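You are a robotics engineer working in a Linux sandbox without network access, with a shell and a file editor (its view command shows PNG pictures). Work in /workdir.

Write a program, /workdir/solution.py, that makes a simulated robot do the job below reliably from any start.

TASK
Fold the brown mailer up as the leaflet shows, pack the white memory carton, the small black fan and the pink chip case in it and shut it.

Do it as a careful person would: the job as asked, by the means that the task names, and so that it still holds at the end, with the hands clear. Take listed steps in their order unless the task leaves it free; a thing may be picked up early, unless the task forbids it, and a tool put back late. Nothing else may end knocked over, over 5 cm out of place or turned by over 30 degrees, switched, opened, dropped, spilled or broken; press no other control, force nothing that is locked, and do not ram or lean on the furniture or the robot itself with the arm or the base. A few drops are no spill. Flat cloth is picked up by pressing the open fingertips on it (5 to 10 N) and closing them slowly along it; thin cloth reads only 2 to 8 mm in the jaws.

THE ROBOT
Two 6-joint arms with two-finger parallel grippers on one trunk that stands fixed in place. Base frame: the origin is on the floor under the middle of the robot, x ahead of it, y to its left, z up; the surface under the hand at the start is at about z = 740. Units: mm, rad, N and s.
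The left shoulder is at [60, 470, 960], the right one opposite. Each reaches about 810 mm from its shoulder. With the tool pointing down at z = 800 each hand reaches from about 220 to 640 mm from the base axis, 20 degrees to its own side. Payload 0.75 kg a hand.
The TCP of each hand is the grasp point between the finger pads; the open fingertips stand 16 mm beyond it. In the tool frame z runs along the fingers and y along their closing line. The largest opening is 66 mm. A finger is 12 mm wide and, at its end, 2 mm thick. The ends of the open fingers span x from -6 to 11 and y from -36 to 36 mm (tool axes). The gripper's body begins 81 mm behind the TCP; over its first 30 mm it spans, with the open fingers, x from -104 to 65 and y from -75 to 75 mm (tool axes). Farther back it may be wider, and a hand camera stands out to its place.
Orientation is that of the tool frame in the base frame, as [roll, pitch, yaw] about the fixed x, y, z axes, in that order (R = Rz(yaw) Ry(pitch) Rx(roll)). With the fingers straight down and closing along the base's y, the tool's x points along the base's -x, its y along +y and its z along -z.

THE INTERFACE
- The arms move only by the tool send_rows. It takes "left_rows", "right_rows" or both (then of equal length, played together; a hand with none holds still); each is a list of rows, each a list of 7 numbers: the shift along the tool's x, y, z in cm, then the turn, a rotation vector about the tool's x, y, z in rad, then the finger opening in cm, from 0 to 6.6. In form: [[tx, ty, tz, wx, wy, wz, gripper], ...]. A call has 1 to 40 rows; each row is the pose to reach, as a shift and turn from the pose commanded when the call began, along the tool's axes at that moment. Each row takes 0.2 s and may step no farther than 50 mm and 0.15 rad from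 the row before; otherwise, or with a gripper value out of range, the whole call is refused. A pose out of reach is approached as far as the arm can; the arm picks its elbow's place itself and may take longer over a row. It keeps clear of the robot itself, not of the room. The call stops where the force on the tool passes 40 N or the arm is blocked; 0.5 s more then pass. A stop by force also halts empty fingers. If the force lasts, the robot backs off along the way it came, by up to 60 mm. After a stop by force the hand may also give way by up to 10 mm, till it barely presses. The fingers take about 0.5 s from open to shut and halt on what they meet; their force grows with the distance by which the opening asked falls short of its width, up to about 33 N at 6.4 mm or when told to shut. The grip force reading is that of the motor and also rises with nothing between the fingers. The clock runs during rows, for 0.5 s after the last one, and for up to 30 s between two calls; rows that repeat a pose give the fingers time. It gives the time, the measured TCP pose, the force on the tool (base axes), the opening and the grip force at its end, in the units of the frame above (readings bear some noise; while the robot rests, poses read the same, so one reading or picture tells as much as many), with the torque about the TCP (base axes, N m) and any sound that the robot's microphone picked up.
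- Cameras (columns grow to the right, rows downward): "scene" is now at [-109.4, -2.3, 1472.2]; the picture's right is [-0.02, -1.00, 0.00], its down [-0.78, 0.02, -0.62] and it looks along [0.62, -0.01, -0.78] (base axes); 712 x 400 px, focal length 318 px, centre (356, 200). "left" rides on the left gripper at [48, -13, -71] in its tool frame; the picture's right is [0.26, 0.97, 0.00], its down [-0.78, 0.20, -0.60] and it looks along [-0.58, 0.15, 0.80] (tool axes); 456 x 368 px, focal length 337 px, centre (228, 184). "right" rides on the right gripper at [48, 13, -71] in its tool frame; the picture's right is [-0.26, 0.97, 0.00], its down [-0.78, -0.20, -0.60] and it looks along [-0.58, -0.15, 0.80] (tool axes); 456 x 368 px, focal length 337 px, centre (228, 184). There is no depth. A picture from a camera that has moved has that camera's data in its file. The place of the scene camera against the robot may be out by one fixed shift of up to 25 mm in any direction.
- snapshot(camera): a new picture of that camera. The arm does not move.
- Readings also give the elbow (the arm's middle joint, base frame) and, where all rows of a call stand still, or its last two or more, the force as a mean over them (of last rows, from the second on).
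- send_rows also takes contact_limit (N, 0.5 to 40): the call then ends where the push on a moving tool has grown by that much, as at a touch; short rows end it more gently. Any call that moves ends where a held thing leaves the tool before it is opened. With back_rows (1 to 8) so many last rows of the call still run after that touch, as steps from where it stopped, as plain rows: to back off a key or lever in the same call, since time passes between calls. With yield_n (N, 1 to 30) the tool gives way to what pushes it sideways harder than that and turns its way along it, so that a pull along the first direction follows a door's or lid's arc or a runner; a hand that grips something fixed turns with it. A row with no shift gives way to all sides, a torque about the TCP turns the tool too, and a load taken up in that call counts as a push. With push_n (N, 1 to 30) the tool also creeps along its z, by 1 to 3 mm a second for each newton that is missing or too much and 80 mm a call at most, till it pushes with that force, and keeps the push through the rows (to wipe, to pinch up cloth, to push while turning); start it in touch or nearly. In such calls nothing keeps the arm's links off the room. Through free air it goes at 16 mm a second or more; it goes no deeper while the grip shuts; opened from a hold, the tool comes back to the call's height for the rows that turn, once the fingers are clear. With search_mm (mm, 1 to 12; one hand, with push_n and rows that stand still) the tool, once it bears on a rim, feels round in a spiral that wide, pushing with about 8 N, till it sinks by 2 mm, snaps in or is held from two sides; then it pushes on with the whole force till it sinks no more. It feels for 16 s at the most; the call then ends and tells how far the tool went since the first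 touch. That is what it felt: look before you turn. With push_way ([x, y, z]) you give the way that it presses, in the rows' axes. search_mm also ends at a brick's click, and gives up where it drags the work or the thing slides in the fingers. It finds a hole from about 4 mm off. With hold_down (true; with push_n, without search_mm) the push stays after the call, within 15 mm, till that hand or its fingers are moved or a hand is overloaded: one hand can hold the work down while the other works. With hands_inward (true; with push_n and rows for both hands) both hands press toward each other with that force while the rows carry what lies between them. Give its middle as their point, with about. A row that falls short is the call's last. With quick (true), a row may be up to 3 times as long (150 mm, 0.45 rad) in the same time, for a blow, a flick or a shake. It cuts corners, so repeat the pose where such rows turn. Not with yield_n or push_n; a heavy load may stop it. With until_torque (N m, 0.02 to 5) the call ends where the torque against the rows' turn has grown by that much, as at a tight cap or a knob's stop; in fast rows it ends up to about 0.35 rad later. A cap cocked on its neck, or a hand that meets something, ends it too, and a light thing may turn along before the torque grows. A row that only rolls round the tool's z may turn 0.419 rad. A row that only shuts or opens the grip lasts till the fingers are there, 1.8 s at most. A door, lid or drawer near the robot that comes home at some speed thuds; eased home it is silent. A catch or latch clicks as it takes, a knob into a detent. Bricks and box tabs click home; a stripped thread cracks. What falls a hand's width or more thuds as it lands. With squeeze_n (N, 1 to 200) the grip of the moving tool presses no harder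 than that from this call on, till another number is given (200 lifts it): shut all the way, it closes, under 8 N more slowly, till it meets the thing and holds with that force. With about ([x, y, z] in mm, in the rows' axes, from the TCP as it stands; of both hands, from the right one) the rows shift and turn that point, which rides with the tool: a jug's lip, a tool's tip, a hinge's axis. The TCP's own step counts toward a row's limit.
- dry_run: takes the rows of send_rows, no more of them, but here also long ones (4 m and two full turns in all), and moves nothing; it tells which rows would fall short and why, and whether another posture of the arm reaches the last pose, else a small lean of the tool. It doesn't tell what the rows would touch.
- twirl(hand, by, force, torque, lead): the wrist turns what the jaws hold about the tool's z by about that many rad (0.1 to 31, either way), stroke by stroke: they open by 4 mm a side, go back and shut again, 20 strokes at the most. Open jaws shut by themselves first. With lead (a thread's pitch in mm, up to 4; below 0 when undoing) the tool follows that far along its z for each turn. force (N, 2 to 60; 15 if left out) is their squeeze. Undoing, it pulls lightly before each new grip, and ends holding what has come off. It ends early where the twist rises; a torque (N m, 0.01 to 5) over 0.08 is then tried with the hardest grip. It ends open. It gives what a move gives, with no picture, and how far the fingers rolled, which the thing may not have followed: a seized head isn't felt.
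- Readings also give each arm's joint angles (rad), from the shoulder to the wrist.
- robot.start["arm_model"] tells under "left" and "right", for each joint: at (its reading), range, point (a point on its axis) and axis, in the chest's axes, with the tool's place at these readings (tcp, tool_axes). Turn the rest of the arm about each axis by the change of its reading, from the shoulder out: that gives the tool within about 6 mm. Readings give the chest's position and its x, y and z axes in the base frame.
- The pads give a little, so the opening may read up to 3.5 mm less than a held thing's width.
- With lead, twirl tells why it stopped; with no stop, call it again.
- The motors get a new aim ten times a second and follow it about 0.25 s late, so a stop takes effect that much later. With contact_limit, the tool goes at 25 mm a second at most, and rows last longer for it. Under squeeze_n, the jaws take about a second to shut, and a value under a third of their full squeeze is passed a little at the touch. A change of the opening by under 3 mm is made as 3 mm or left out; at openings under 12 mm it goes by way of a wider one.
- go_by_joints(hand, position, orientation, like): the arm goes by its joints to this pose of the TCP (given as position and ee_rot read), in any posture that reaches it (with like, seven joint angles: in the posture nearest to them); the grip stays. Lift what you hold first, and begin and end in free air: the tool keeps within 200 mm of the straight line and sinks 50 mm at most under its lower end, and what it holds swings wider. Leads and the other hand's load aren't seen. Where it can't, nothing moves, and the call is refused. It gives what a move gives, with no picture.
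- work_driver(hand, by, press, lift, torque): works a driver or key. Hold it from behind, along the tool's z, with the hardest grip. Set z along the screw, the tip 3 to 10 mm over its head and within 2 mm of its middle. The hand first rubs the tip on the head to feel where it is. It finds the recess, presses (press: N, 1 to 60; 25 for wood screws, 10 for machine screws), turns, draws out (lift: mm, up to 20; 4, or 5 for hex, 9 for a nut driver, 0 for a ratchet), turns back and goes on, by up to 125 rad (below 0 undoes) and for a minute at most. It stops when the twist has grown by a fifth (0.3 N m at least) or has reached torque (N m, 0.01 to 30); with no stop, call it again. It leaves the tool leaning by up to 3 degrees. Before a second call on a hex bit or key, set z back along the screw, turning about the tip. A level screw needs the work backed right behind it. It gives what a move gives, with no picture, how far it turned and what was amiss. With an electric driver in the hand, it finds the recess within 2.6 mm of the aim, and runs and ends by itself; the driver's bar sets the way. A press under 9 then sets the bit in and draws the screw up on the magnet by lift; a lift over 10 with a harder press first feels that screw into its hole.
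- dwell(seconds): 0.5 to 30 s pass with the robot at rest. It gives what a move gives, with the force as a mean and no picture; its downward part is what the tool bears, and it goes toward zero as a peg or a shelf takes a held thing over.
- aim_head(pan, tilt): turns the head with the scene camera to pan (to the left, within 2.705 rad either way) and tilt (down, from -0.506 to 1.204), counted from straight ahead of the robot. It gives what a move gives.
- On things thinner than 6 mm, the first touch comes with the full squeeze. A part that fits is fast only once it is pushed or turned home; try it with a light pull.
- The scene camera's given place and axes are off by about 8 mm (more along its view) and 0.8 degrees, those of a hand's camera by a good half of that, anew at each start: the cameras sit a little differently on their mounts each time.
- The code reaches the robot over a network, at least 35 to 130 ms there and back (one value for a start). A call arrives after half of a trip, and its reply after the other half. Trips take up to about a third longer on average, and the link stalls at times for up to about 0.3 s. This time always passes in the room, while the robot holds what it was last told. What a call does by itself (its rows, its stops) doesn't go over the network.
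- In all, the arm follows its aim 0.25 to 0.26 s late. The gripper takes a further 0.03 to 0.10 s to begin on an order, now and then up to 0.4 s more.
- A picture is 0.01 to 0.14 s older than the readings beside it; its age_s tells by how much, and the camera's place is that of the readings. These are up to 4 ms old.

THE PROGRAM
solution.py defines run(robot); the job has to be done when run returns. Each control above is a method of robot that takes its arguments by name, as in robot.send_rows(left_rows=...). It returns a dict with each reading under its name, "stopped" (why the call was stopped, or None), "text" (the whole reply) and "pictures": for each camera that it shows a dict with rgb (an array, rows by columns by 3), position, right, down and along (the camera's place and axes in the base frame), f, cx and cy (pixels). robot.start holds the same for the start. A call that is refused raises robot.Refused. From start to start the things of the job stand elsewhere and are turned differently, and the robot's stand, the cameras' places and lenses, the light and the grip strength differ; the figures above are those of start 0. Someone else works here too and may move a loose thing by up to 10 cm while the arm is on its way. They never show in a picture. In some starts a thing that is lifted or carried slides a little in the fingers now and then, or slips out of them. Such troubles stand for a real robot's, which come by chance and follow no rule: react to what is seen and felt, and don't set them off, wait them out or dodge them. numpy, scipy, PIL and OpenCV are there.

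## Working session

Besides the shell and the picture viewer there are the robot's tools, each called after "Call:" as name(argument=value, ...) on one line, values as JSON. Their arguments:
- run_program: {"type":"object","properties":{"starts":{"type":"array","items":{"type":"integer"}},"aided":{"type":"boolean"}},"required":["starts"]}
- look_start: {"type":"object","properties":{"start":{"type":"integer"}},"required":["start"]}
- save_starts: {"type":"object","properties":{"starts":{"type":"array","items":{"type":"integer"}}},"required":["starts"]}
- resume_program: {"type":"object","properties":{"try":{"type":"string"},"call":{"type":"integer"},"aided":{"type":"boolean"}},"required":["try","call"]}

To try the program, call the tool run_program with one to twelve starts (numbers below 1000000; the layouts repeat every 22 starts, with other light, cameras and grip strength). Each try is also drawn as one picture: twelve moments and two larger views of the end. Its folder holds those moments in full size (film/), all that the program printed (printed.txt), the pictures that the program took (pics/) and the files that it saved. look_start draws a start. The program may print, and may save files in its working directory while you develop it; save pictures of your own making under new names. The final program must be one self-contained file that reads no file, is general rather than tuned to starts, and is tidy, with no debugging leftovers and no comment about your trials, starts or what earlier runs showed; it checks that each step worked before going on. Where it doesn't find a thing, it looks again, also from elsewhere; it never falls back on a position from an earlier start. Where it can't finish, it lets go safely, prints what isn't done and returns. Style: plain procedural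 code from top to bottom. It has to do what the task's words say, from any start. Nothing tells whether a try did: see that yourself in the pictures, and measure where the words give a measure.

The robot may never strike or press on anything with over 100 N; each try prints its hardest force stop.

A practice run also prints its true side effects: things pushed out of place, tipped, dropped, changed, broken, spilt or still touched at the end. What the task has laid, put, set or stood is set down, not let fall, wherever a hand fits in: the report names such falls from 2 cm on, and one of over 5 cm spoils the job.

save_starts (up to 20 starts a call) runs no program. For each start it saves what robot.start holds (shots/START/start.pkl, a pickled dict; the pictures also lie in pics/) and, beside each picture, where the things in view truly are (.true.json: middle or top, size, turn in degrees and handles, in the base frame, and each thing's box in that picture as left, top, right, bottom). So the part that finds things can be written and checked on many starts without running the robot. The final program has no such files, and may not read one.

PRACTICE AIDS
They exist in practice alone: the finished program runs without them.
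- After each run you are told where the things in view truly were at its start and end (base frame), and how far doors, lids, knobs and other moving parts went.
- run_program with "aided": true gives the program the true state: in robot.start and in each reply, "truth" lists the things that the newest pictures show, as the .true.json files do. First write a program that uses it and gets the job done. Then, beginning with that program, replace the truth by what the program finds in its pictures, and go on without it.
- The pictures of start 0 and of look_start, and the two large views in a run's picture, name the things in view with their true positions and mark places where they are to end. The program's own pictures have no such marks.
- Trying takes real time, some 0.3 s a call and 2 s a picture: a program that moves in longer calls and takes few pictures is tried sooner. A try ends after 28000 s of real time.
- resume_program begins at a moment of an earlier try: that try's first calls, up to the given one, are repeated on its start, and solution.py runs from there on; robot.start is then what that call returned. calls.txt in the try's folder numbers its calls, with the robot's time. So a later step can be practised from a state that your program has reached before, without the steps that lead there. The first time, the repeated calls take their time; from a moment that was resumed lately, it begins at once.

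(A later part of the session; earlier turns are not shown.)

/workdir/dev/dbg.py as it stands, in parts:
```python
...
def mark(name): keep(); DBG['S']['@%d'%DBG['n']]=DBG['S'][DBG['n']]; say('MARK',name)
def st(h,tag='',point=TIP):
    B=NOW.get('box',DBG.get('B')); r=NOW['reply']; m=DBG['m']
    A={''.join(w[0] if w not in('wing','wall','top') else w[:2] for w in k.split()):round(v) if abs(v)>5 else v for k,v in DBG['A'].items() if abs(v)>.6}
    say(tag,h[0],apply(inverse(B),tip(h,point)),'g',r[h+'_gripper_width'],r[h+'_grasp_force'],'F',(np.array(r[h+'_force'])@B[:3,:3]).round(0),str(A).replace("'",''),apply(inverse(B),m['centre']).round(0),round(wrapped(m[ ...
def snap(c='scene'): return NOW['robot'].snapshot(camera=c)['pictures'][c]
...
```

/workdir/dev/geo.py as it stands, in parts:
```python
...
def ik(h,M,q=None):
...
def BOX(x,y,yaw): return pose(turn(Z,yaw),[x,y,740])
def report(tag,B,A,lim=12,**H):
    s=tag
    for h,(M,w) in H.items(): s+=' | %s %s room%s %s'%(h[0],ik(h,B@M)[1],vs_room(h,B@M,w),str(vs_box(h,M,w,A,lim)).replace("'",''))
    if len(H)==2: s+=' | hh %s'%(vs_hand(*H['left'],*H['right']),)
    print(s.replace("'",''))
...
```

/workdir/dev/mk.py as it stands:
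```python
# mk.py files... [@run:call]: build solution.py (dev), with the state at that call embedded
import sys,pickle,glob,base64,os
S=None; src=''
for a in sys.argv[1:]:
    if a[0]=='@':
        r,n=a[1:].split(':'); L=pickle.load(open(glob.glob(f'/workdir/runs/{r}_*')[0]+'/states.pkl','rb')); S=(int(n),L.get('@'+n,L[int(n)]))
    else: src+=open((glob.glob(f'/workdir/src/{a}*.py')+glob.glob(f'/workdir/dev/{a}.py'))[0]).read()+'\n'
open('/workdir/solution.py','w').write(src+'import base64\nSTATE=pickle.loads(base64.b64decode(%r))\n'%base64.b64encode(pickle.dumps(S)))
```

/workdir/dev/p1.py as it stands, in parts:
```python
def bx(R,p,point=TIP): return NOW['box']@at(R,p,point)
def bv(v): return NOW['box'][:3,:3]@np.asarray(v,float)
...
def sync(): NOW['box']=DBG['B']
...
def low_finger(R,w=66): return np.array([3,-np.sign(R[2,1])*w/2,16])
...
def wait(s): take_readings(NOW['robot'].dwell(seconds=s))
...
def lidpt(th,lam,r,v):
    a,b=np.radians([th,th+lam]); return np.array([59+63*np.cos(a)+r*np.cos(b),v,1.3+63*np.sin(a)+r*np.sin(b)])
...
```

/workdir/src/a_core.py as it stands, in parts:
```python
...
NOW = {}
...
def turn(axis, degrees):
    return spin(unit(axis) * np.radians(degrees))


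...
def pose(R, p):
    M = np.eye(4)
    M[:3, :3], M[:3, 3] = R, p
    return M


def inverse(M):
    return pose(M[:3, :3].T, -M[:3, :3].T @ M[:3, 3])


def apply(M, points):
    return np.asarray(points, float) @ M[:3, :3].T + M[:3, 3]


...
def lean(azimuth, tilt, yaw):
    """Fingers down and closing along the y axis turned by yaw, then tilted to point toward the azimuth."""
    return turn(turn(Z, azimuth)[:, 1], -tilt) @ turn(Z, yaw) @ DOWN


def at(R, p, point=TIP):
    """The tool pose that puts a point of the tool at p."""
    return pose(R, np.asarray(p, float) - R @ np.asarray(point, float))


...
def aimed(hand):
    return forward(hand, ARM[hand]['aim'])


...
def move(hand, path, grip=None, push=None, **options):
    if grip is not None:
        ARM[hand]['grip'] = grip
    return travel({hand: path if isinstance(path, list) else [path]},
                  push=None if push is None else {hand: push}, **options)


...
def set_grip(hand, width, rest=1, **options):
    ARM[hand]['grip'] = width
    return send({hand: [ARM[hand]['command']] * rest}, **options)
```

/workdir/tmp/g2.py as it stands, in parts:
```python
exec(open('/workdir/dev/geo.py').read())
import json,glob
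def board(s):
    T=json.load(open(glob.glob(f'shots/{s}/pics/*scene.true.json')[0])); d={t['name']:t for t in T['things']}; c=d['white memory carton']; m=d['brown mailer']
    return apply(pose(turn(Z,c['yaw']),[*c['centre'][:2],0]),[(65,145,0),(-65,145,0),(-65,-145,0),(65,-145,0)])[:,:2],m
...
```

```bash
cd /workdir && cat > tmp/g3.py <<'E'
exec(open('/workdir/tmp/g2.py').read().split('for s in range(20)')[0])
for s in range(20):
    P,m=board(s); x,y,yaw=*m['centre'][:2],m['yaw']+90; B=BOX(x,y,yaw)
    def mt(p):
        for t in range(45,-10,-3):
            R=lean(199,t,109)
            if 'ok' in ik('left',B@at(R,p,low_finger(R,24)))[1] : return t
    r=np.linalg.norm(apply(B,[10,-35,0])[:2]-[60,-470])
    # cloth: blue pixels on table plane
    p=pickle.load(open(f'shots/{s}/start.pkl','rb'))['pictures']['scene']; im=p['rgb'].astype(float)
    b=np.log((im[...,2]+10)/(im[...,0]+10)); b-=np.median(b[215:225,150:170]) if 0 else 0
    j,i=np.nonzero(b>.42); d=np.outer((i-p['cx'])/p['f'],p['right'])+np.outer((j-p['cy'])/p['f'],p['down'])+p['along']
    G=np.array(p['position'])+d*((740-p['position'][2])/d[:,2:]); G=G[(G[:,1]>100)&(G[:,0]>400)&(G[:,0]<900)&(G[:,1]<800)]
    f=apply(B,[222,113,0]); hb=apply(B,[222+70,113+24,0])
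    dd=lambda q: round(np.sort(np.linalg.norm(G[:,:2]-q[:2],axis=1))[5]) if len(G)>6 else None
    print(s,(x,y,yaw),'tilt',mt([215,113,25]),mt([200,113,65]),'rR',round(r),'cloth',dd(f),dd(hb),len(G))
E
python3 tmp/g3.py
```

```text
0 (340.0, 214.0, -22.0) tilt 9 15 rR 704 cloth 149 165 2927
1 (334.0, 189.0, 28.0) tilt 45 45 rR 700 cloth 150 91 1185
2 (384.0, 177.0, 16.0) tilt 33 42 rR 705 cloth 178 113 1000
3 (407.0, 193.0, 0.0) tilt 6 12 rR 722 cloth 78 66 1949
4 (405.0, 150.0, 20.0) tilt 33 39 rR 695 cloth 74 9 4244
5 (324.0, 231.0, -6.0) tilt 27 33 rR 718 cloth 97 32 1104
6 (341.0, 49.0, 13.0) tilt 33 42 rR 571 cloth 126 53 2101
7 (281.0, 207.0, 27.0) tilt 45 45 rR 695 cloth 155 102 2151
8 (317.0, 221.0, 12.0) tilt 45 45 rR 714 cloth 108 55 1797
9 (295.0, 278.0, 3.0) tilt 45 45 rR 755 cloth 124 52 2892
10 (273.0, 107.0, -18.0) tilt 15 21 rR 581 cloth 163 141 3324
11 (316.0, 181.0, 14.0) tilt 45 45 rR 677 cloth 144 90 949
12 (299.0, 90.0, 21.0) tilt 45 45 rR 592 cloth 92 29 2484
13 (282.0, 190.0, -22.0) tilt 21 27 rR 661 cloth 223 205 2033
14 (400.0, 173.0, 2.0) tilt 9 15 rR 702 cloth 129 55 1082
15 (298.0, 75.0, 8.0) tilt 42 45 rR 571 cloth 114 40 2689
16 (373.0, 243.0, 19.0) tilt 42 45 rR 760 cloth 97 28 2083
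17 (273.0, 163.0, 25.0) tilt 45 45 rR 650 cloth 163 106 3811
18 (409.0, 205.0, 2.0) tilt 9 15 rR 735 cloth 52 46 2113
19 (248.0, 62.0, -12.0) tilt 21 30 rR 531 cloth 141 90 1056
```

```bash
cd /workdir && cat > dev/e11.py <<'E'
def main(robot):
    sync(); h='left'; r=86
    def P(a):
        ab=np.interp(a,[10,60,110,150],[90,78,78,90]); lag=np.interp(a,[10,80,105,130],[0,11,11,3])
        return bx(lean(180,90-ab+lag,90),lidpt(a,ab-a,r,48))
    move(h,[P(a) for a in range(20,96,15)],step=12,push=bv([-3,0,0])); st(h,95)
    move(h,P(100),push=bv([-3,0,-10])); st(h,100)
    R=lean(55,30,55); move('right',[bx(R,[-28,-30,15]),bx(R,[-70,-110,70])]); st(h,'free')
    for A in ((115,130),(140,150),(160,)):
        move(h,[P(a) for a in A],step=10,push=-Z*10); st(h,A[-1])
    wait(10); st(h,'dwelt')
    R=lean(180,15,90); move(h,[P(a) for a in (140,120)]+[bx(R,lidpt(95,-20,r,48))],step=15); st(h,'back'); sync()
    G=pose(turn(Z,-24),[382,120,740]); move(h,G@inverse(NOW['box'])@aimed(h),step=15); NOW['box']=G; st(h,'carried'); mark('carried')
    set_grip(h,66,rest=2); st(h,'open'); move(h,aimed(h)@pose(np.eye(3),-Z*100)); st(h,'off'); mark('off'); snap()
E
python3 dev/mk.py a_ b_ dbg p1 e11 @040:31
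cat > tmp/g4.py <<'E'
exec(open('/workdir/dev/geo.py').read())
def arc(hinge,n,r,a,off=2):
    a=np.radians(a); return np.r_[hinge,1.3]+n*(-r*np.cos(a)-off*np.sin(a))+Z*(r*np.sin(a)-off*np.cos(a))
B=BOX(382,120,-24); A={'back':84,'lid':-28,'left back ear':-15,'right back ear':-15}
for hp,az,tl,yw in (((10,-60),80,30,80),((10,-60),80,30,170),((10,-60),80,30,-10),((0,-70),80,35,80)):
  H=(at(lean(az,tl,yw),[*hp,2.6]),0); print(hp,az,tl,yw)
  for a,tilt,v,w in ((0,3,25,66),(30,40,25,36),(60,40,60,36),(100,30,70,36),(110,20,70,0)):
    R=lean(0,tilt,90); L=(at(R,arc([-59,v],X,62,a),low_finger(R,w)),w)
    report(' %d'%a,B,dict(A,front=a),lim=5,left=L,right=H)
E
python3 tmp/g4.py
```

```text
(10, -60) 80 30 80
 0 | l ok q2:0.73 room(49, 60) [(-2, f+, front), (0, f-, base)] | r ok q2:0.36 room(78, 38) [(-1, f+, base), (1, body, right wing), (5, body, lid)] | hh (16, body, hous)
 30 | l ok q3:0.64 room(-9, 62) [(0, f+, front)] | r ok q2:0.36 room(78, 38) [(-1, f+, base), (1, body, right wing), (5, body, lid)] | hh (44, cube, body)
 60 | l ok q3:0.63 room(21, 85) [(1, f+, front)] | r ok q2:0.36 room(78, 38) [(-1, f+, base), (1, body, right wing), (5, body, lid)] | hh (58, cf-, hous)
 100 | l ok q6:0.33 room(71, 104) [(1, f+, front)] | r ok q2:0.36 room(78, 38) [(-1, f+, base), (1, body, right wing), (5, body, lid)] | hh (30, cube, hous)
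 110 | l ok q6:0.89 room(80, 110) [(-1, f-, front)] | r ok q2:0.36 room(78, 38) [(-1, f+, base), (1, body, right wing), (5, body, lid)] | hh (29, cube, hous)
(10, -60) 80 30 170
 0 | l ok q2:0.73 room(49, 60) [(-2, f+, front), (0, f-, base)] | r ok q2:0.36 room(41, 44) [(-1, f+, base)] | hh (31, cube, hous)
 30 | l ok q3:0.64 room(-9, 62) [(0, f+, front)] | r ok q2:0.36 room(41, 44) [(-1, f+, base)] | hh (31, cube, hous)
 60 | l ok q3:0.63 room(21, 85) [(1, f+, front)] | r ok q2:0.36 room(41, 44) [(-1, f+, base)] | hh (57, cube, body)
 100 | l ok q6:0.33 room(71, 104) [(1, f+, front)] | r ok q2:0.36 room(41, 44) [(-1, f+, base)] | hh (46, cube, body)
 110 | l ok q6:0.89 room(80, 110) [(-1, f-, front)] | r ok q2:0.36 room(41, 44) [(-1, f+, base)] | hh (46, cube, body)
(10, -60) 80 30 -10
 0 | l ok q2:0.73 room(49, 60) [(-2, f+, front), (0, f-, base)] | r ok q2:0.36 room(93, 44) [(-17, hous, right wing), (-1, f-, base)] | hh (31, cube, cube)
 30 | l ok q3:0.64 room(-9, 62) [(0, f+, front)] | r ok q2:0.36 room(93, 44) [(-17, hous, right wing), (-1, f-, base)] | hh (58, cube, cube)
 60 | l ok q3:0.63 room(21, 85) [(1, f+, front)] | r ok q2:0.36 room(93, 44) [(-17, hous, right wing), (-1, f-, base)] | hh (68, cube, body)
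 100 | l ok q6:0.33 room(71, 104) [(1, f+, front)] | r ok q2:0.36 room(93, 44) [(-17, hous, right wing), (-1, f-, base), (3, cube, front)] | hh (49, cube, body)
 110 | l ok q6:0.89 room(80, 110) [(-1, f-, front)] | r ok q2:0.36 room(93, 44) [(-17, hous, right wing), (-1, f-, base), (5, cube, front)] | hh (49, cube, body)
(0, -70) 80 35 80
 0 | l ok q2:0.73 room(49, 60) [(-2, f+, front), (0, f-, base)] | r ok q2:0.41 room(60, 30) [(-2, f-, base)] | hh (38, body, hous)
 30 | l ok q3:0.64 room(-9, 62) [(0, f+, front)] | r ok q2:0.41 room(60, 30) [(-2, f-, base)] | hh (45, cube, body)
 60 | l ok q3:0.63 room(21, 85) [(1, f+, front)] | r ok q2:0.41 room(60, 30) [(-2, f-, base)] | hh (58, cube, hous)
 100 | l ok q6:0.33 room(71, 104) [(1, f+, front)] | r ok q2:0.41 room(60, 30) [(-2, f-, base)] | hh (44, cube, hous)
 110 | l ok q6:0.89 room(80, 110) [(-1, f-, front)] | r ok q2:0.41 room(60, 30) [(-2, f-, base), (2, cf+, right front ear)] | hh (44, cube, hous)
```

Call:
resume_program(try="040_start6", call=31, aided=true)

```text
start 6: the program ran to its end; ended at 79 s after 10 calls; force stops 0; side effects: mailer flap is still touched; picture: runs/041_start6/film.png
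truly, at the start (base frame, mm): brown mailer middle [341.0, 49.0, 741.0], turned -77.0 degrees; white memory carton middle [401.0, -261.0, 756.0], turned -85.0 degrees; brown mailer inside top [345.0, 50.0, 743.0], turned -77.0 degrees; small black fan middle [316.0, -269.0, 756.0], turned -81.0 degrees; pink chip case middle [482.0, -254.0, 756.0], turned -90.0 degrees; brown mailer front wall middle [253.0, 29.0, 741.0], turned to 0.0 degrees (shut 90.0, open 0.0); brown mailer left front ear middle [227.0, 148.0, 741.0], turned to -0.0 degrees (shut 90.0, open 0.0); brown mailer left outer wall middle [312.0, 176.0, 741.0], turned to -0.0 degrees (shut 90.0, open 0.0); brown mailer right front ear middle [280.0, -89.0, 741.0], turned to -0.0 degrees (shut 90.0, open 0.0); order board middle [401.0, -261.0, 744.0], turned -85.0 degrees; brown mailer back wall middle [429.0, 69.0, 741.0], turned to -0.0 degrees (shut 90.0, open 0.0); brown mailer right outer wall middle [369.0, -78.0, 741.0], turned to -0.0 degrees (shut 90.0, open 0.0); brown mailer left wall top middle [305.0, 210.0, 741.0], turned to 0.0 degrees (shut 90.0, open 0.0); brown mailer left back ear middle [401.0, 187.0, 741.0], turned to 0.0 degrees (shut 90.0, open 0.0); brown mailer right wall top middle [377.0, -112.0, 741.0], turned to 0.0 degrees (shut 90.0, open 0.0); brown mailer left inner wall middle [297.0, 243.0, 741.0], turned to 0.0 degrees (shut 90.0, open 0.0)
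truly, at the end (base frame, mm): brown mailer middle [379.0, 119.0, 741.0], turned -113.0 degrees; white memory carton middle [401.0, -261.0, 756.0], turned -85.0 degrees; brown mailer inside top [383.0, 117.0, 743.0], turned -113.0 degrees; small black fan middle [316.0, -269.0, 756.0], turned -81.0 degrees; pink chip case middle [482.0, -254.0, 756.0], turned -90.0 degrees; brown mailer left lid wing middle [494.0, 190.0, 856.0], turned to 1.2 degrees (shut 90.0, open 0.0); brown mailer lid middle [451.0, 89.0, 856.0], turned to -32.6 degrees (shut 90.0, open 0.0); brown mailer tuck flap middle [485.0, 74.0, 932.0], turned to 1.4 degrees (shut 90.0, open 0.0); brown mailer right inner wall middle [302.0, -65.0, 742.0], turned to 0.0 degrees (shut 90.0, open 0.0); brown mailer right wall top middle [315.0, -33.0, 742.0], turned to 0.0 degrees (shut 90.0, open 0.0); brown mailer right outer wall middle [328.0, -1.0, 742.0], turned to 0.0 degrees (shut 90.0, open 0.0); brown mailer right back ear middle [398.0, -16.0, 773.0], turned to -33.0 degrees (shut 90.0, open 0.0); brown mailer right lid wing middle [408.0, -13.0, 856.0], turned to -0.0 degrees (shut 90.0, open 0.0); brown mailer left back ear middle [489.0, 199.0, 773.0], turned to -33.0 degrees (shut 90.0, open 0.0); brown mailer back wall middle [430.0, 97.0, 773.0], turned to 96.1 degrees (shut 90.0, open 0.0); brown mailer right front ear middle [250.0, 42.0, 742.0], turned to 0.0 degrees (shut 90.0, open 0.0)
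truly, parts that move: brown mailer front wall turns from 90 (shut) to 0 (open) degrees: 0 at the start, 0 to 0 on the way, 0 at the end; brown mailer left front ear turns from 90 (shut) to 0 (open) degrees: -0 at the start, -0 to -0 on the way, 0 at the end; brown mailer left outer wall turns from 90 (shut) to 0 (open) degrees: -0 at the start, -0 to 0.1 on the way, 0.1 at the end; brown mailer right front ear turns from 90 (shut) to 0 (open) degrees: -0 at the start, -0 to -0 on the way, 0 at the end; brown mailer back wall turns from 90 (shut) to 0 (open) degrees: -0 at the start, -0 to 159.8 on the way, 96.1 at the end; brown mailer right outer wall turns from 90 (shut) to 0 (open) degrees: -0 at the start, -0 to -0 on the way, 0 at the end; brown mailer left wall top turns from 90 (shut) to 0 (open) degrees: 0 at the start, 0 to 0 on the way, 0 at the end; brown mailer left back ear turns from 90 (shut) to 0 (open) degrees: 0 at the start, -69.3 to 0 on the way, -33 at the end
GIVEUP a place is out of reach of the left hand
```

```bash
cd /workdir && W=400 ./o
```

```text
/workdir/runs/041_start6
32 95 l [ 75.5  50.1 151.5] g 3.0 30.7 F [ 13. -10.   2.] {tf: -2.0, llwi: 1.3, l: -20, bwa: 95} [0. 0. 1.] 0 0
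33 100 l [ 69.7  50.4 148.3] g 2.2 31.3 F [10. -6.  6.] {tf: -1.5, llwi: 1.3, l: -33, bwa: 105} [0. 0. 1.] 0 0
34 free l [ 66.3  48.9 148.3] g 1.9 30.7 F [ 10. -10.   7.] {tf: -1.5, llwi: 1.3, l: -27, bwa: 95} [-20.  -3.   2.] 1 0
35 130 l [ 29.5  48.  147. ] g 2.2 31.1 F [ 3. -5. 16.] {tf: -1.5, llwi: 1.3, l: -36, bwa: 115} [-20.  -3.   1.] 1 0
36 150 l [  3.7  47.5 132.1] g 2.6 30.8 F [ 0. -5. 17.] {llwi: 1.3, l: -57, rbe: -4.0, bwa: 139, lbe: -4.0} [-20.  -3.   1.] 1 0
37 160 l [  2.4  47.2 127.9] g 3.0 31.3 F [-3.  6. 29.] {tf: 1.0, llwi: 1.3, l: -62, rbe: -13, lbe: -13, bwa: 144} [-20.  -3.   1.] 1 0
38 dwelt l [ -4.2  47.3 111.5] g 3.0 31.2 F [-2. -2. 15.] {tf: 1.5, llwi: 1.2, l: -80, lbe: -69, rbe: -69, bwa: 160} [-19.  -3.   1.] 1 0
39 back l [ 77.3  48.9 149. ] g 1.9 30.6 F [-8.  9. -0.] {tf: 1.4, llwi: 1.2, l: -30, lbe: -33, bwa: 105, rbe: -33} [ 9. -0.  1.] 0 0
40 carried l [ 68.   49.2 149.8] g 1.9 31.0 F [-17.   3.  -1.] {tf: 1.4, llwi: 1.2, l: -28, rbe: -33, lbe: -33, bwa: 103} [-2. -2.  1.] 1 0
40 MARK carried
41 open l [ 68.7  50.5 149.1] g 65.9 0.0 F [-10.   2.  -1.] {llwi: 1.2, l: -33, tf: 1.4, rbe: -33, lbe: -33, bwa: 96} [-2. -2.  1.] 1 0
41 GIVEUP a place is out of reach of the left hand
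```

```bash
cd /workdir && ls && wc -l src/*.py dev/*.py
```

```text
dev
o
pics
runs
shots
solution.py
src
start0
tmp
  257 src/a_core.py
   48 src/b_mailer.py
   40 dev/dbg.py
   17 dev/e1.py
   13 dev/e10.py
   14 dev/e11.py
   22 dev/e2.py
   30 dev/e3.py
   15 dev/e4.py
   31 dev/e5.py
   11 dev/e6.py
   14 dev/e7.py
   12 dev/e8.py
   15 dev/e9.py
   64 dev/fitout.py
   74 dev/geo.py
   17 dev/ident.py
   29 dev/ident2.py
   99 dev/lib0.py
   79 dev/lib1.py
    8 dev/mk.py
   18 dev/mont.py
   45 dev/p1.py
   19 dev/rect.py
   43 dev/vis0.py
 1034 total
```

```bash
cd /workdir && cat src/a_core.py src/b_mailer.py
```

```text
"""Fold the brown mailer, pack the carton, the fan and the chip case in it, and shut it."""
import cv2
import numpy as np
from scipy.ndimage import map_coordinates
from scipy.optimize import least_squares
from scipy.spatial.transform import Rotation

HANDS = ('left', 'right')
TABLE = 740.
X, Y, Z = np.eye(3)
DOWN = np.diag([-1., 1, -1])
TIP = np.array([3., 0, 16])
JOINTS = [0, 1, 3, 4, 5, 6]
STIFFNESS = np.array([125., 260, 230, 42, 60, 17])

ARM = {}
NOW = {}


class GiveUp(Exception):
    """A step cannot be done."""


# ---------------------------------------------------------------- poses

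def unit(v):
    return np.asarray(v, float) / np.linalg.norm(v)


def spin(vector):
    return cv2.Rodrigues(np.asarray(vector, float))[0]


def turn(axis, degrees):
    return spin(unit(axis) * np.radians(degrees))


def turn_vector(R):
    return Rotation.from_matrix(R).as_rotvec()


def pose(R, p):
    M = np.eye(4)
    M[:3, :3], M[:3, 3] = R, p
    return M


def inverse(M):
    return pose(M[:3, :3].T, -M[:3, :3].T @ M[:3, 3])


def apply(M, points):
    return np.asarray(points, float) @ M[:3, :3].T + M[:3, 3]


def squared_up(R):
    U, _, V = np.linalg.svd(R)
    return U @ V


def heading(M):
    return np.degrees(np.arctan2(M[1, 0], M[0, 0]))


def wrapped(degrees):
    return (degrees + 180) % 360 - 180


def lean(azimuth, tilt, yaw):
    """Fingers down and closing along the y axis turned by yaw, then tilted to point toward the azimuth."""
    return turn(turn(Z, azimuth)[:, 1], -tilt) @ turn(Z, yaw) @ DOWN


def at(R, p, point=TIP):
    """The tool pose that puts a point of the tool at p."""
    return pose(R, np.asarray(p, float) - R @ np.asarray(point, float))


# ---------------------------------------------------------------- kinematics

def chain(hand, q):
    arm, A, points, axes = ARM[hand], np.eye(4), [], []
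    for point, axis, angle in zip(arm['points'], arm['axes'], q - arm['zero']):
        points.append(A[:3, :3] @ point + A[:3, 3])
        axes.append(A[:3, :3] @ axis)
        R = spin(axis * angle)
        A = A @ pose(R, point - R @ point)
    return A @ arm['tool'], np.array(points), np.array(axes)


def forward(hand, q):
    return chain(hand, q)[0]


def jacobian(hand, q):
    M, points, axes = chain(hand, q)
    return M, np.vstack([np.cross(axes, M[:3, 3] - points).T, axes.T])


def solve(hand, goal, q, margin=.03):
    """Joint angles near q for a pose, and how far they miss it (mm)."""
    low, high = ARM[hand]['range'].T
    for _ in range(40):
        M, J = jacobian(hand, q)
        J[3:] *= 200
        error = np.r_[goal[:3, 3] - M[:3, 3], 200 * turn_vector(goal[:3, :3] @ M[:3, :3].T)]
        if np.linalg.norm(error) < .03:
            break
        step = np.linalg.solve(J.T @ J + 25 * np.eye(6), J.T @ error)
        q = np.clip(q + step * min(1, .3 / np.abs(step).max()), low + margin, high - margin)
    return q, np.linalg.norm(error)


def joints(hand):
    return ARM[hand]['q'] + ARM[hand]['offset']


def tool(hand):
    return forward(hand, joints(hand))


def aimed(hand):
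    return forward(hand, ARM[hand]['aim'])


def tip(hand, point=TIP):
    return apply(tool(hand), point)


# ---------------------------------------------------------------- moving

def take_readings(reply):
    NOW['reply'] = reply
    for hand in HANDS:
        arm = ARM[hand]
        arm['read'] = pose(Rotation.from_euler('xyz', reply[hand + '_ee_rot']).as_matrix(), reply[hand + '_position'])
        arm['q'] = solve(hand, arm['read'], np.array(reply[hand + '_joint angles'])[JOINTS], -.1)[0]
        arm['width'] = reply[hand + '_gripper_width']


def connect(robot, start):
    NOW.update(robot=robot)
    for hand in HANDS:
        model = start['arm_model'][hand]
        chest = np.array(start['chest position']).round(-1)
        ARM[hand] = dict(
            zero=np.array(model['at'])[JOINTS], range=np.array(model['range'])[JOINTS],
            points=np.array(model['point'])[JOINTS] + chest, axes=[unit(model['axis'][j]) for j in JOINTS],
            tool=pose(squared_up(np.array(model['tool_axes']).T), np.array(model['tcp']) + chest),
            offset=np.zeros(6), bias=np.zeros(6), way=np.zeros(6), grip=66.)
    take_readings(start)
    for arm in ARM.values():
        arm['command'], arm['aim'] = arm['read'], arm['q']


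def lead(hand, q, way, push):
    """How far the command must lead the joints against their sag, their friction and a force at the fingertips."""
    sag = np.radians([0, .05 + .8 * q[1], -.1, 0, .1, 0])
    friction = np.radians([.14, .8 + .5 * q[1], .3, .2, .22, .2])
    M, J = jacobian(hand, q)
    torque = J.T @ np.r_[push, np.cross(M[:3, :3] @ TIP, push)] / 1000
    return friction * way - sag + ARM[hand]['bias'] + torque / STIFFNESS


def between(A, B, share):
    R = A[:3, :3] @ spin(turn_vector(A[:3, :3].T @ B[:3, :3]) * share)
    return at(R, apply(A, TIP) * (1 - share) + apply(B, TIP) * share)


def steps_between(A, B, step):
    far = np.linalg.norm(apply(A, TIP) - apply(B, TIP)) / step
    return int(max(far, np.linalg.norm(turn_vector(A[:3, :3].T @ B[:3, :3])) / min(.11, step / 120))) + 1


def send(commands, **options):
    """Play lists of commanded poses, 40 rows at a time; False if the robot stopped early."""
    for first in range(0, max(map(len, commands.values())), 40):
        rows = {}
        for hand, poses in commands.items():
            back = inverse(ARM[hand]['command'])
            rows[hand + '_rows'] = [
                [*map(float, (back @ M)[:3, 3] / 10), *map(float, turn_vector((back @ M)[:3, :3])),
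                 float(ARM[hand]['grip'] / 10)] for M in poses[first:first + 40]]
        reply = NOW['robot'].send_rows(**rows, **options)
        take_readings(reply)
        lost = bool(reply['stopped']) or 'short' in reply['text']
        for hand, poses in commands.items():
            ARM[hand]['command'] = poses[first:first + 40][-1]
            if lost:
                ARM[hand].update(command=ARM[hand]['read'], aim=joints(hand))
        if lost:
            return False
    return True


def in_small_steps(commands, step=45.):
    """Put rows between commanded poses that lie too far apart for one row."""
    hands = list(commands)
    result = {hand: [] for hand in hands}
    last = {hand: ARM[hand]['command'] for hand in hands}
    for row in zip(*commands.values()):
        count = 1 + int(max(max(np.linalg.norm(M[:3, 3] - last[hand][:3, 3]) / step,
                                np.linalg.norm(turn_vector(M[:3, :3] @ last[hand][:3, :3].T)) / .14)
                            for hand, M in zip(hands, row)))
        for hand, M in zip(hands, row):
            result[hand] += [between(last[hand], M, (i + 1) / count) for i in range(count)]
            last[hand] = M
    return result


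def travel(paths, step=25., push=None, rest=1, **options):
    """Lead the true tools of one or both hands through equally many poses, on from their last aims."""
    poses = {hand: [aimed(hand)] for hand in paths}
    for goals in zip(*paths.values()):
        count = max(steps_between(poses[hand][-1], goal, step) for hand, goal in zip(paths, goals))
        for hand, goal in zip(paths, goals):
            poses[hand] += [between(poses[hand][-1], goal, (i + 1) / count) for i in range(count)]
    commands = {}
    for hand in paths:
        arm, commands[hand] = ARM[hand], []
        q = arm['aim']
        force = np.asarray((push or {}).get(hand, np.zeros(3)), float)
        for goal in poses[hand][1:]:
            last, (q, miss) = q, solve(hand, goal, q)
            if miss > 8:
                raise GiveUp('a place is out of reach of the %s hand' % hand)
            arm['way'] = np.clip(arm['way'] + (q - last) / np.radians(.12), -1, 1)
            commands[hand].append(forward(hand, q - arm['offset'] + lead(hand, q, arm['way'], force)))
        commands[hand] += commands[hand][-1:] * rest
        arm['aim'] = q
    return send(in_small_steps(commands, min(45., 1.6 * step)), **options)


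def move(hand, path, grip=None, push=None, **options):
    if grip is not None:
        ARM[hand]['grip'] = grip
    return travel({hand: path if isinstance(path, list) else [path]},
                  push=None if push is None else {hand: push}, **options)


def place(hand, path, tolerance=1., tries=4, **options):
    """Move through free air and correct until the fingertips are at the last pose."""
    goal = path[-1] if isinstance(path, list) else path
    move(hand, path, **options)
    for _ in range(tries):
        if np.linalg.norm(tip(hand) - apply(goal, TIP)) < tolerance:
            break
        arm = ARM[hand]
        arm['bias'] = np.clip(arm['bias'] + .5 * (arm['aim'] - joints(hand)), -.015, .015)
        arm['aim'] = joints(hand)
        move(hand, goal, rest=0)
    return np.linalg.norm(tip(hand) - apply(goal, TIP))


def set_grip(hand, width, rest=1, **options):
    ARM[hand]['grip'] = width
    return send({hand: [ARM[hand]['command']] * rest}, **options)

# ---------------------------------------------------------------- the mailer
# Its frame: origin under the middle of the base, u (x) toward the lid, v (y) to the left.

CARD = 2.6


def mirrored(half):
    return half + [(u, -v) for u, v in half[::-1]]


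def mailer_panels():
    """For each panel: its parent, a point and the axis of its crease, and its outline in the flat blank."""
    panels = {
        'base': (None, (0, 0), X, mirrored([(-59, 98.2), (59, 98.2)])),
        'front': ('base', (-59, 0), Y, mirrored(
            [(-111.5, 3), (-114.5, 7.5), (-122, 10.5), (-122, 95.5), (-59, 95.5)])),
        'back': ('base', (59, 0), -Y, mirrored([(59, 95.5), (121.9, 95.5)])),
        'lid': ('back', (121.9, 0), -Y, mirrored([(121.9, 87.6), (236.1, 87.6)])),
        'tuck': ('lid', (236.1, 0), -Y, mirrored(
            [(236.1, 82.5), (273, 82.5), (283, 79.7), (290.7, 72.3), (293.7, 61.5)]))}
    ear = [(62.3, 95.5), (62.3, 149.8), (104, 149.8), (119, 123), (119, 95.5)]
    sides = {
        'front ear': ('front', 95, [(-u, v) for u, v in ear[::-1]]),
        'back ear': ('back', 95, ear),
        'wing': ('lid', 87.3, [(124.8, 87.6), (129.2, 104.6), (144.8, 122.7), (172.4, 141), (211.3, 141), (229.5, 87.6)]),
        'outer': ('base', 98.25, [(-60.5, 98.2), (-60.5, 161.4), (60.5, 161.4), (60.5, 98.2)]),
        'top': ('outer', 161.4, [(-56.5, 161.4), (-56.5, 168.1), (56.5, 168.1), (56.5, 161.4)]),
        'inner': ('top', 168.1, [(-56.5, 168.1), (-53.2, 229.2), (-42, 229.2), (-40, 231.6), (-22, 231.6), (-20, 229.2),
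                                 (20, 229.2), (22, 231.6), (40, 231.6), (42, 229.2), (53.2, 229.2), (56.5, 168.1)])}
    for side, sign in SIDES.items():
        for name, (parent, v, outline) in sides.items():
            panels[side + ' ' + name] = (parent if parent in panels else side + ' ' + parent, (0, sign * v), sign * X,
                                         [(a, sign * b) for a, b in outline[::sign]])
    return panels


SIDES = {'left': 1, 'right': -1}
PANELS = mailer_panels()


def folded(angles):
    """Where each panel lies in the mailer's frame when its creases stand at these angles."""
    frames = {}
    for name, (parent, point, axis, _) in PANELS.items():
        point, R = np.r_[point, CARD / 2], spin(axis * np.radians(angles.get(name, 0.)))
        frames[name] = frames.get(parent, np.eye(4)) @ pose(R, point - R @ point)
    return frames
```

```bash
cd /workdir && cat dev/dbg.py dev/p1.py dev/e11.py dev/mk.py o
```

```text
# ======== dev harness
import pickle, copy
np.set_printoptions(precision=1,suppress=True,linewidth=220)
DBG=dict(n=0,S={},log=[],truth=[],A={})
OFF6={'left':np.radians([-0.7,0.02,-0.28,3.23,-0.63,-0.36]),'right':np.radians([-0.23,-0.22,0.06,0.69,0.08,-3.04])}
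def say(*a): print(DBG['n'],*a,file=DBG['out'],flush=True)
class Spy:
    def __init__(s,r): s.r=r; s.start=r.start; s.Refused=r.Refused
    def __getattr__(s,k):
        def f(**kw):
            keep(); r=getattr(s.r,k)(**kw); DBG['n']+=1; note(r)
            if r.get('stopped') or 'short' in r['text']: say('STOP',r.get('stopped'),[l[:200] for l in r['text'].split('\n') if 'short' in l])
            return r
        return f
def note(r):
    if r.get('truth'):
        DBG['truth']=r['truth']; DBG['A']={t['name'][13:]:t['now'] for t in r['truth'] if 'now' in t and t['name'].startswith('brown')}
        for t in r['truth']:
            if t['name']=='brown mailer': DBG['B']=pose(turn(Z,t['yaw']+90),[t['centre'][0],t['centre'][1],740]); DBG['m']=t
def keep():
    DBG['S'][DBG['n']]=pickle.dumps((ARM,{k:v for k,v in NOW.items() if k not in('robot','reply')}))
def mark(name): keep(); DBG['S']['@%d'%DBG['n']]=DBG['S'][DBG['n']]; say('MARK',name)
def st(h,tag='',point=TIP):
    B=NOW.get('box',DBG.get('B')); r=NOW['reply']; m=DBG['m']
    A={''.join(w[0] if w not in('wing','wall','top') else w[:2] for w in k.split()):round(v) if abs(v)>5 else v for k,v in DBG['A'].items() if abs(v)>.6}
    say(tag,h[0],apply(inverse(B),tip(h,point)),'g',r[h+'_gripper_width'],r[h+'_grasp_force'],'F',(np.array(r[h+'_force'])@B[:3,:3]).round(0),str(A).replace("'",''),apply(inverse(B),m['centre']).round(0),round(wrapped(m['yaw']+90-heading(B))),m['tilt'],*[l for l in r['text'].split('\n') if not l.startswith(('left_','right_','t:','chest','head','left joints','right joints','stops so'))])
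def snap(c='scene'): return NOW['robot'].snapshot(camera=c)['pictures'][c]
def begin(robot):
    DBG['out']=open('out.txt','w'); note(robot.start); robot=Spy(robot)
    if STATE:
        DBG['n']=STATE[0]; a,n=pickle.loads(STATE[1]); ARM.update(a); NOW.update(n); NOW['robot']=robot; NOW['reply']=robot.start
        if 'left_position' in robot.start: take_readings(robot.start)
    else: connect(robot,robot.start)
    return robot
def run(robot):
    robot=begin(robot)
    try: main(robot)
    except GiveUp as e: say('GIVEUP',e); print('GIVEUP',e)
    finally: keep(); pickle.dump(DBG['S'],open('states.pkl','wb'))
def bx(R,p,point=TIP): return NOW['box']@at(R,p,point)
def bv(v): return NOW['box'][:3,:3]@np.asarray(v,float)
def btip(h,point=TIP): return apply(inverse(NOW['box']),tip(h,point))
def sync(): NOW['box']=DBG['B']
def press(h,R,p,F,grip,point=TIP,high=90):
    p=np.array(p,float)
    place(h,[bx(R,p+Z*high,point),bx(R,p+Z*8,point)],grip=grip,squeeze_n=200)
    move(h,bx(R,p,point),step=6,push=-Z*F); st(h,'pressed',point)
def drag(h,x,y,yaw,uv=(0,30)):
    sync(); G=pose(turn(Z,yaw),[x,y,740]); R=lean(0,0,0); p=np.r_[uv,2.6]
    press(h,R,p,15,66,high=50); goal=G@at(R,p)
    F=7*unit(goal[:3,3]-tool(h)[:3,3])-Z*15
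    move(h,goal,step=8,push=F); st(h,'dragged')
    move(h,pose(np.eye(3),Z*60)@tool(h)); sync(); st(h,'up'); say(NOW['box'][:3,3],heading(NOW['box']))
def low_finger(R,w=66): return np.array([3,-np.sign(R[2,1])*w/2,16])
def scoop(h,edge,az,yaw,L,tilt=5,sq=3,gap=2.5,step=8,top=40):
    R=lean(az,tilt,yaw); t=low_finger(R); n=turn(Z,az)[:,0]; e=np.r_[edge,0]-gap*n
    press(h,R,e-Z*.5,2,66,t)
    set_grip(h,0,squeeze_n=sq,rest=3); st(h,'closed',t)
    p=btip(h,t)
    move(h,[bx(R,p+Z*z+n*(z*.15+L-np.sqrt(L*L-z*z)),t) for z in np.arange(8,top+1,8)],step=step+1,push=bv(n*4)); st(h,'raised',t)
    return R,t
def ready(h,d,push=(0,0,0),**o):
    arm=ARM[h]; q=joints(h); dq=np.linalg.solve(jacobian(h,q)[1],np.r_[d,0,0,0])
    arm['way']=np.clip(dq/np.radians(.03),-1,1)
    return send(in_small_steps({h:[forward(h,arm['q']+lead(h,q,arm['way'],np.array(push,float)))]}),**o)
def scoop(h,edge,az,yaw,L,tilt=4,sq=5,top=40,k=1.):
    R=lean(az,tilt,yaw); t=low_finger(R); n=turn(Z,az)[:,0]; e=np.r_[edge,0]-1.5*n
    press(h,R,e,1,66,t,high=60); ready(h,Z)
    set_grip(h,0,squeeze_n=sq,rest=2); st(h,'closed',t)
    p=btip(h,t)
    move(h,[bx(R,p+Z*z+n*(min(z,10)*k+z*z/2/L),t) for z in np.arange(4,top+1,4)],push=bv(n*4)); st(h,'raised',low_finger(R,ARM[h]['width']))
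    return R
def arc(hinge,n,r,a,off=2):
    a=np.radians(a); return np.r_[hinge,1.3]+n*(-r*np.cos(a)-off*np.sin(a))+Z*(r*np.sin(a)-off*np.cos(a))
def offs():
    for h in HANDS: ARM[h]['aim']=ARM[h]['aim']+OFF6[h]-ARM[h]['offset']; ARM[h]['offset']=OFF6[h]
def wait(s): take_readings(NOW['robot'].dwell(seconds=s))
def up(h,d=60,**o): move(h,pose(np.eye(3),Z*d)@aimed(h),**o)
def lidpt(th,lam,r,v):
    a,b=np.radians([th,th+lam]); return np.array([59+63*np.cos(a)+r*np.cos(b),v,1.3+63*np.sin(a)+r*np.sin(b)])
def ramp(h,goal,way,push=(0,0,0),rows=6,**o):
    arm=ARM[h]; q=solve(h,goal,joints(h))[0]; dq=np.linalg.solve(jacobian(h,q)[1],np.r_[way,0,0,0])
    arm['way']=np.clip(dq/np.radians(.03),-1,1); C=forward(h,q-arm['offset']+lead(h,q,arm['way'],np.array(push,float)))
    return send({h:[between(arm['command'],C,(i+1)/rows) for i in range(rows)]},**o)
def main(robot):
    sync(); h='left'; r=86
    def P(a):
        ab=np.interp(a,[10,60,110,150],[90,78,78,90]); lag=np.interp(a,[10,80,105,130],[0,11,11,3])
        return bx(lean(180,90-ab+lag,90),lidpt(a,ab-a,r,48))
    move(h,[P(a) for a in range(20,96,15)],step=12,push=bv([-3,0,0])); st(h,95)
    move(h,P(100),push=bv([-3,0,-10])); st(h,100)
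    R=lean(55,30,55); move('right',[bx(R,[-28,-30,15]),bx(R,[-70,-110,70])]); st(h,'free')
    for A in ((115,130),(140,150),(160,)):
        move(h,[P(a) for a in A],step=10,push=-Z*10); st(h,A[-1])
    wait(10); st(h,'dwelt')
    R=lean(180,15,90); move(h,[P(a) for a in (140,120)]+[bx(R,lidpt(95,-20,r,48))],step=15); st(h,'back'); sync()
    G=pose(turn(Z,-24),[382,120,740]); move(h,G@inverse(NOW['box'])@aimed(h),step=15); NOW['box']=G; st(h,'carried'); mark('carried')
    set_grip(h,66,rest=2); st(h,'open'); move(h,aimed(h)@pose(np.eye(3),-Z*100)); st(h,'off'); mark('off'); snap()
# mk.py files... [@run:call]: build solution.py (dev), with the state at that call embedded
import sys,pickle,glob,base64,os
S=None; src=''
for a in sys.argv[1:]:
    if a[0]=='@':
        r,n=a[1:].split(':'); L=pickle.load(open(glob.glob(f'/workdir/runs/{r}_*')[0]+'/states.pkl','rb')); S=(int(n),L.get('@'+n,L[int(n)]))
    else: src+=open((glob.glob(f'/workdir/src/{a}*.py')+glob.glob(f'/workdir/dev/{a}.py'))[0]).read()+'\n'
open('/workdir/solution.py','w').write(src+'import base64\nSTATE=pickle.loads(base64.b64decode(%r))\n'%base64.b64encode(pickle.dumps(S)))
#!/bin/bash
d=$(ls -d /workdir/runs/${1}* | tail -1); echo $d; cut -c1-${W:-260} $d/out.txt
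```

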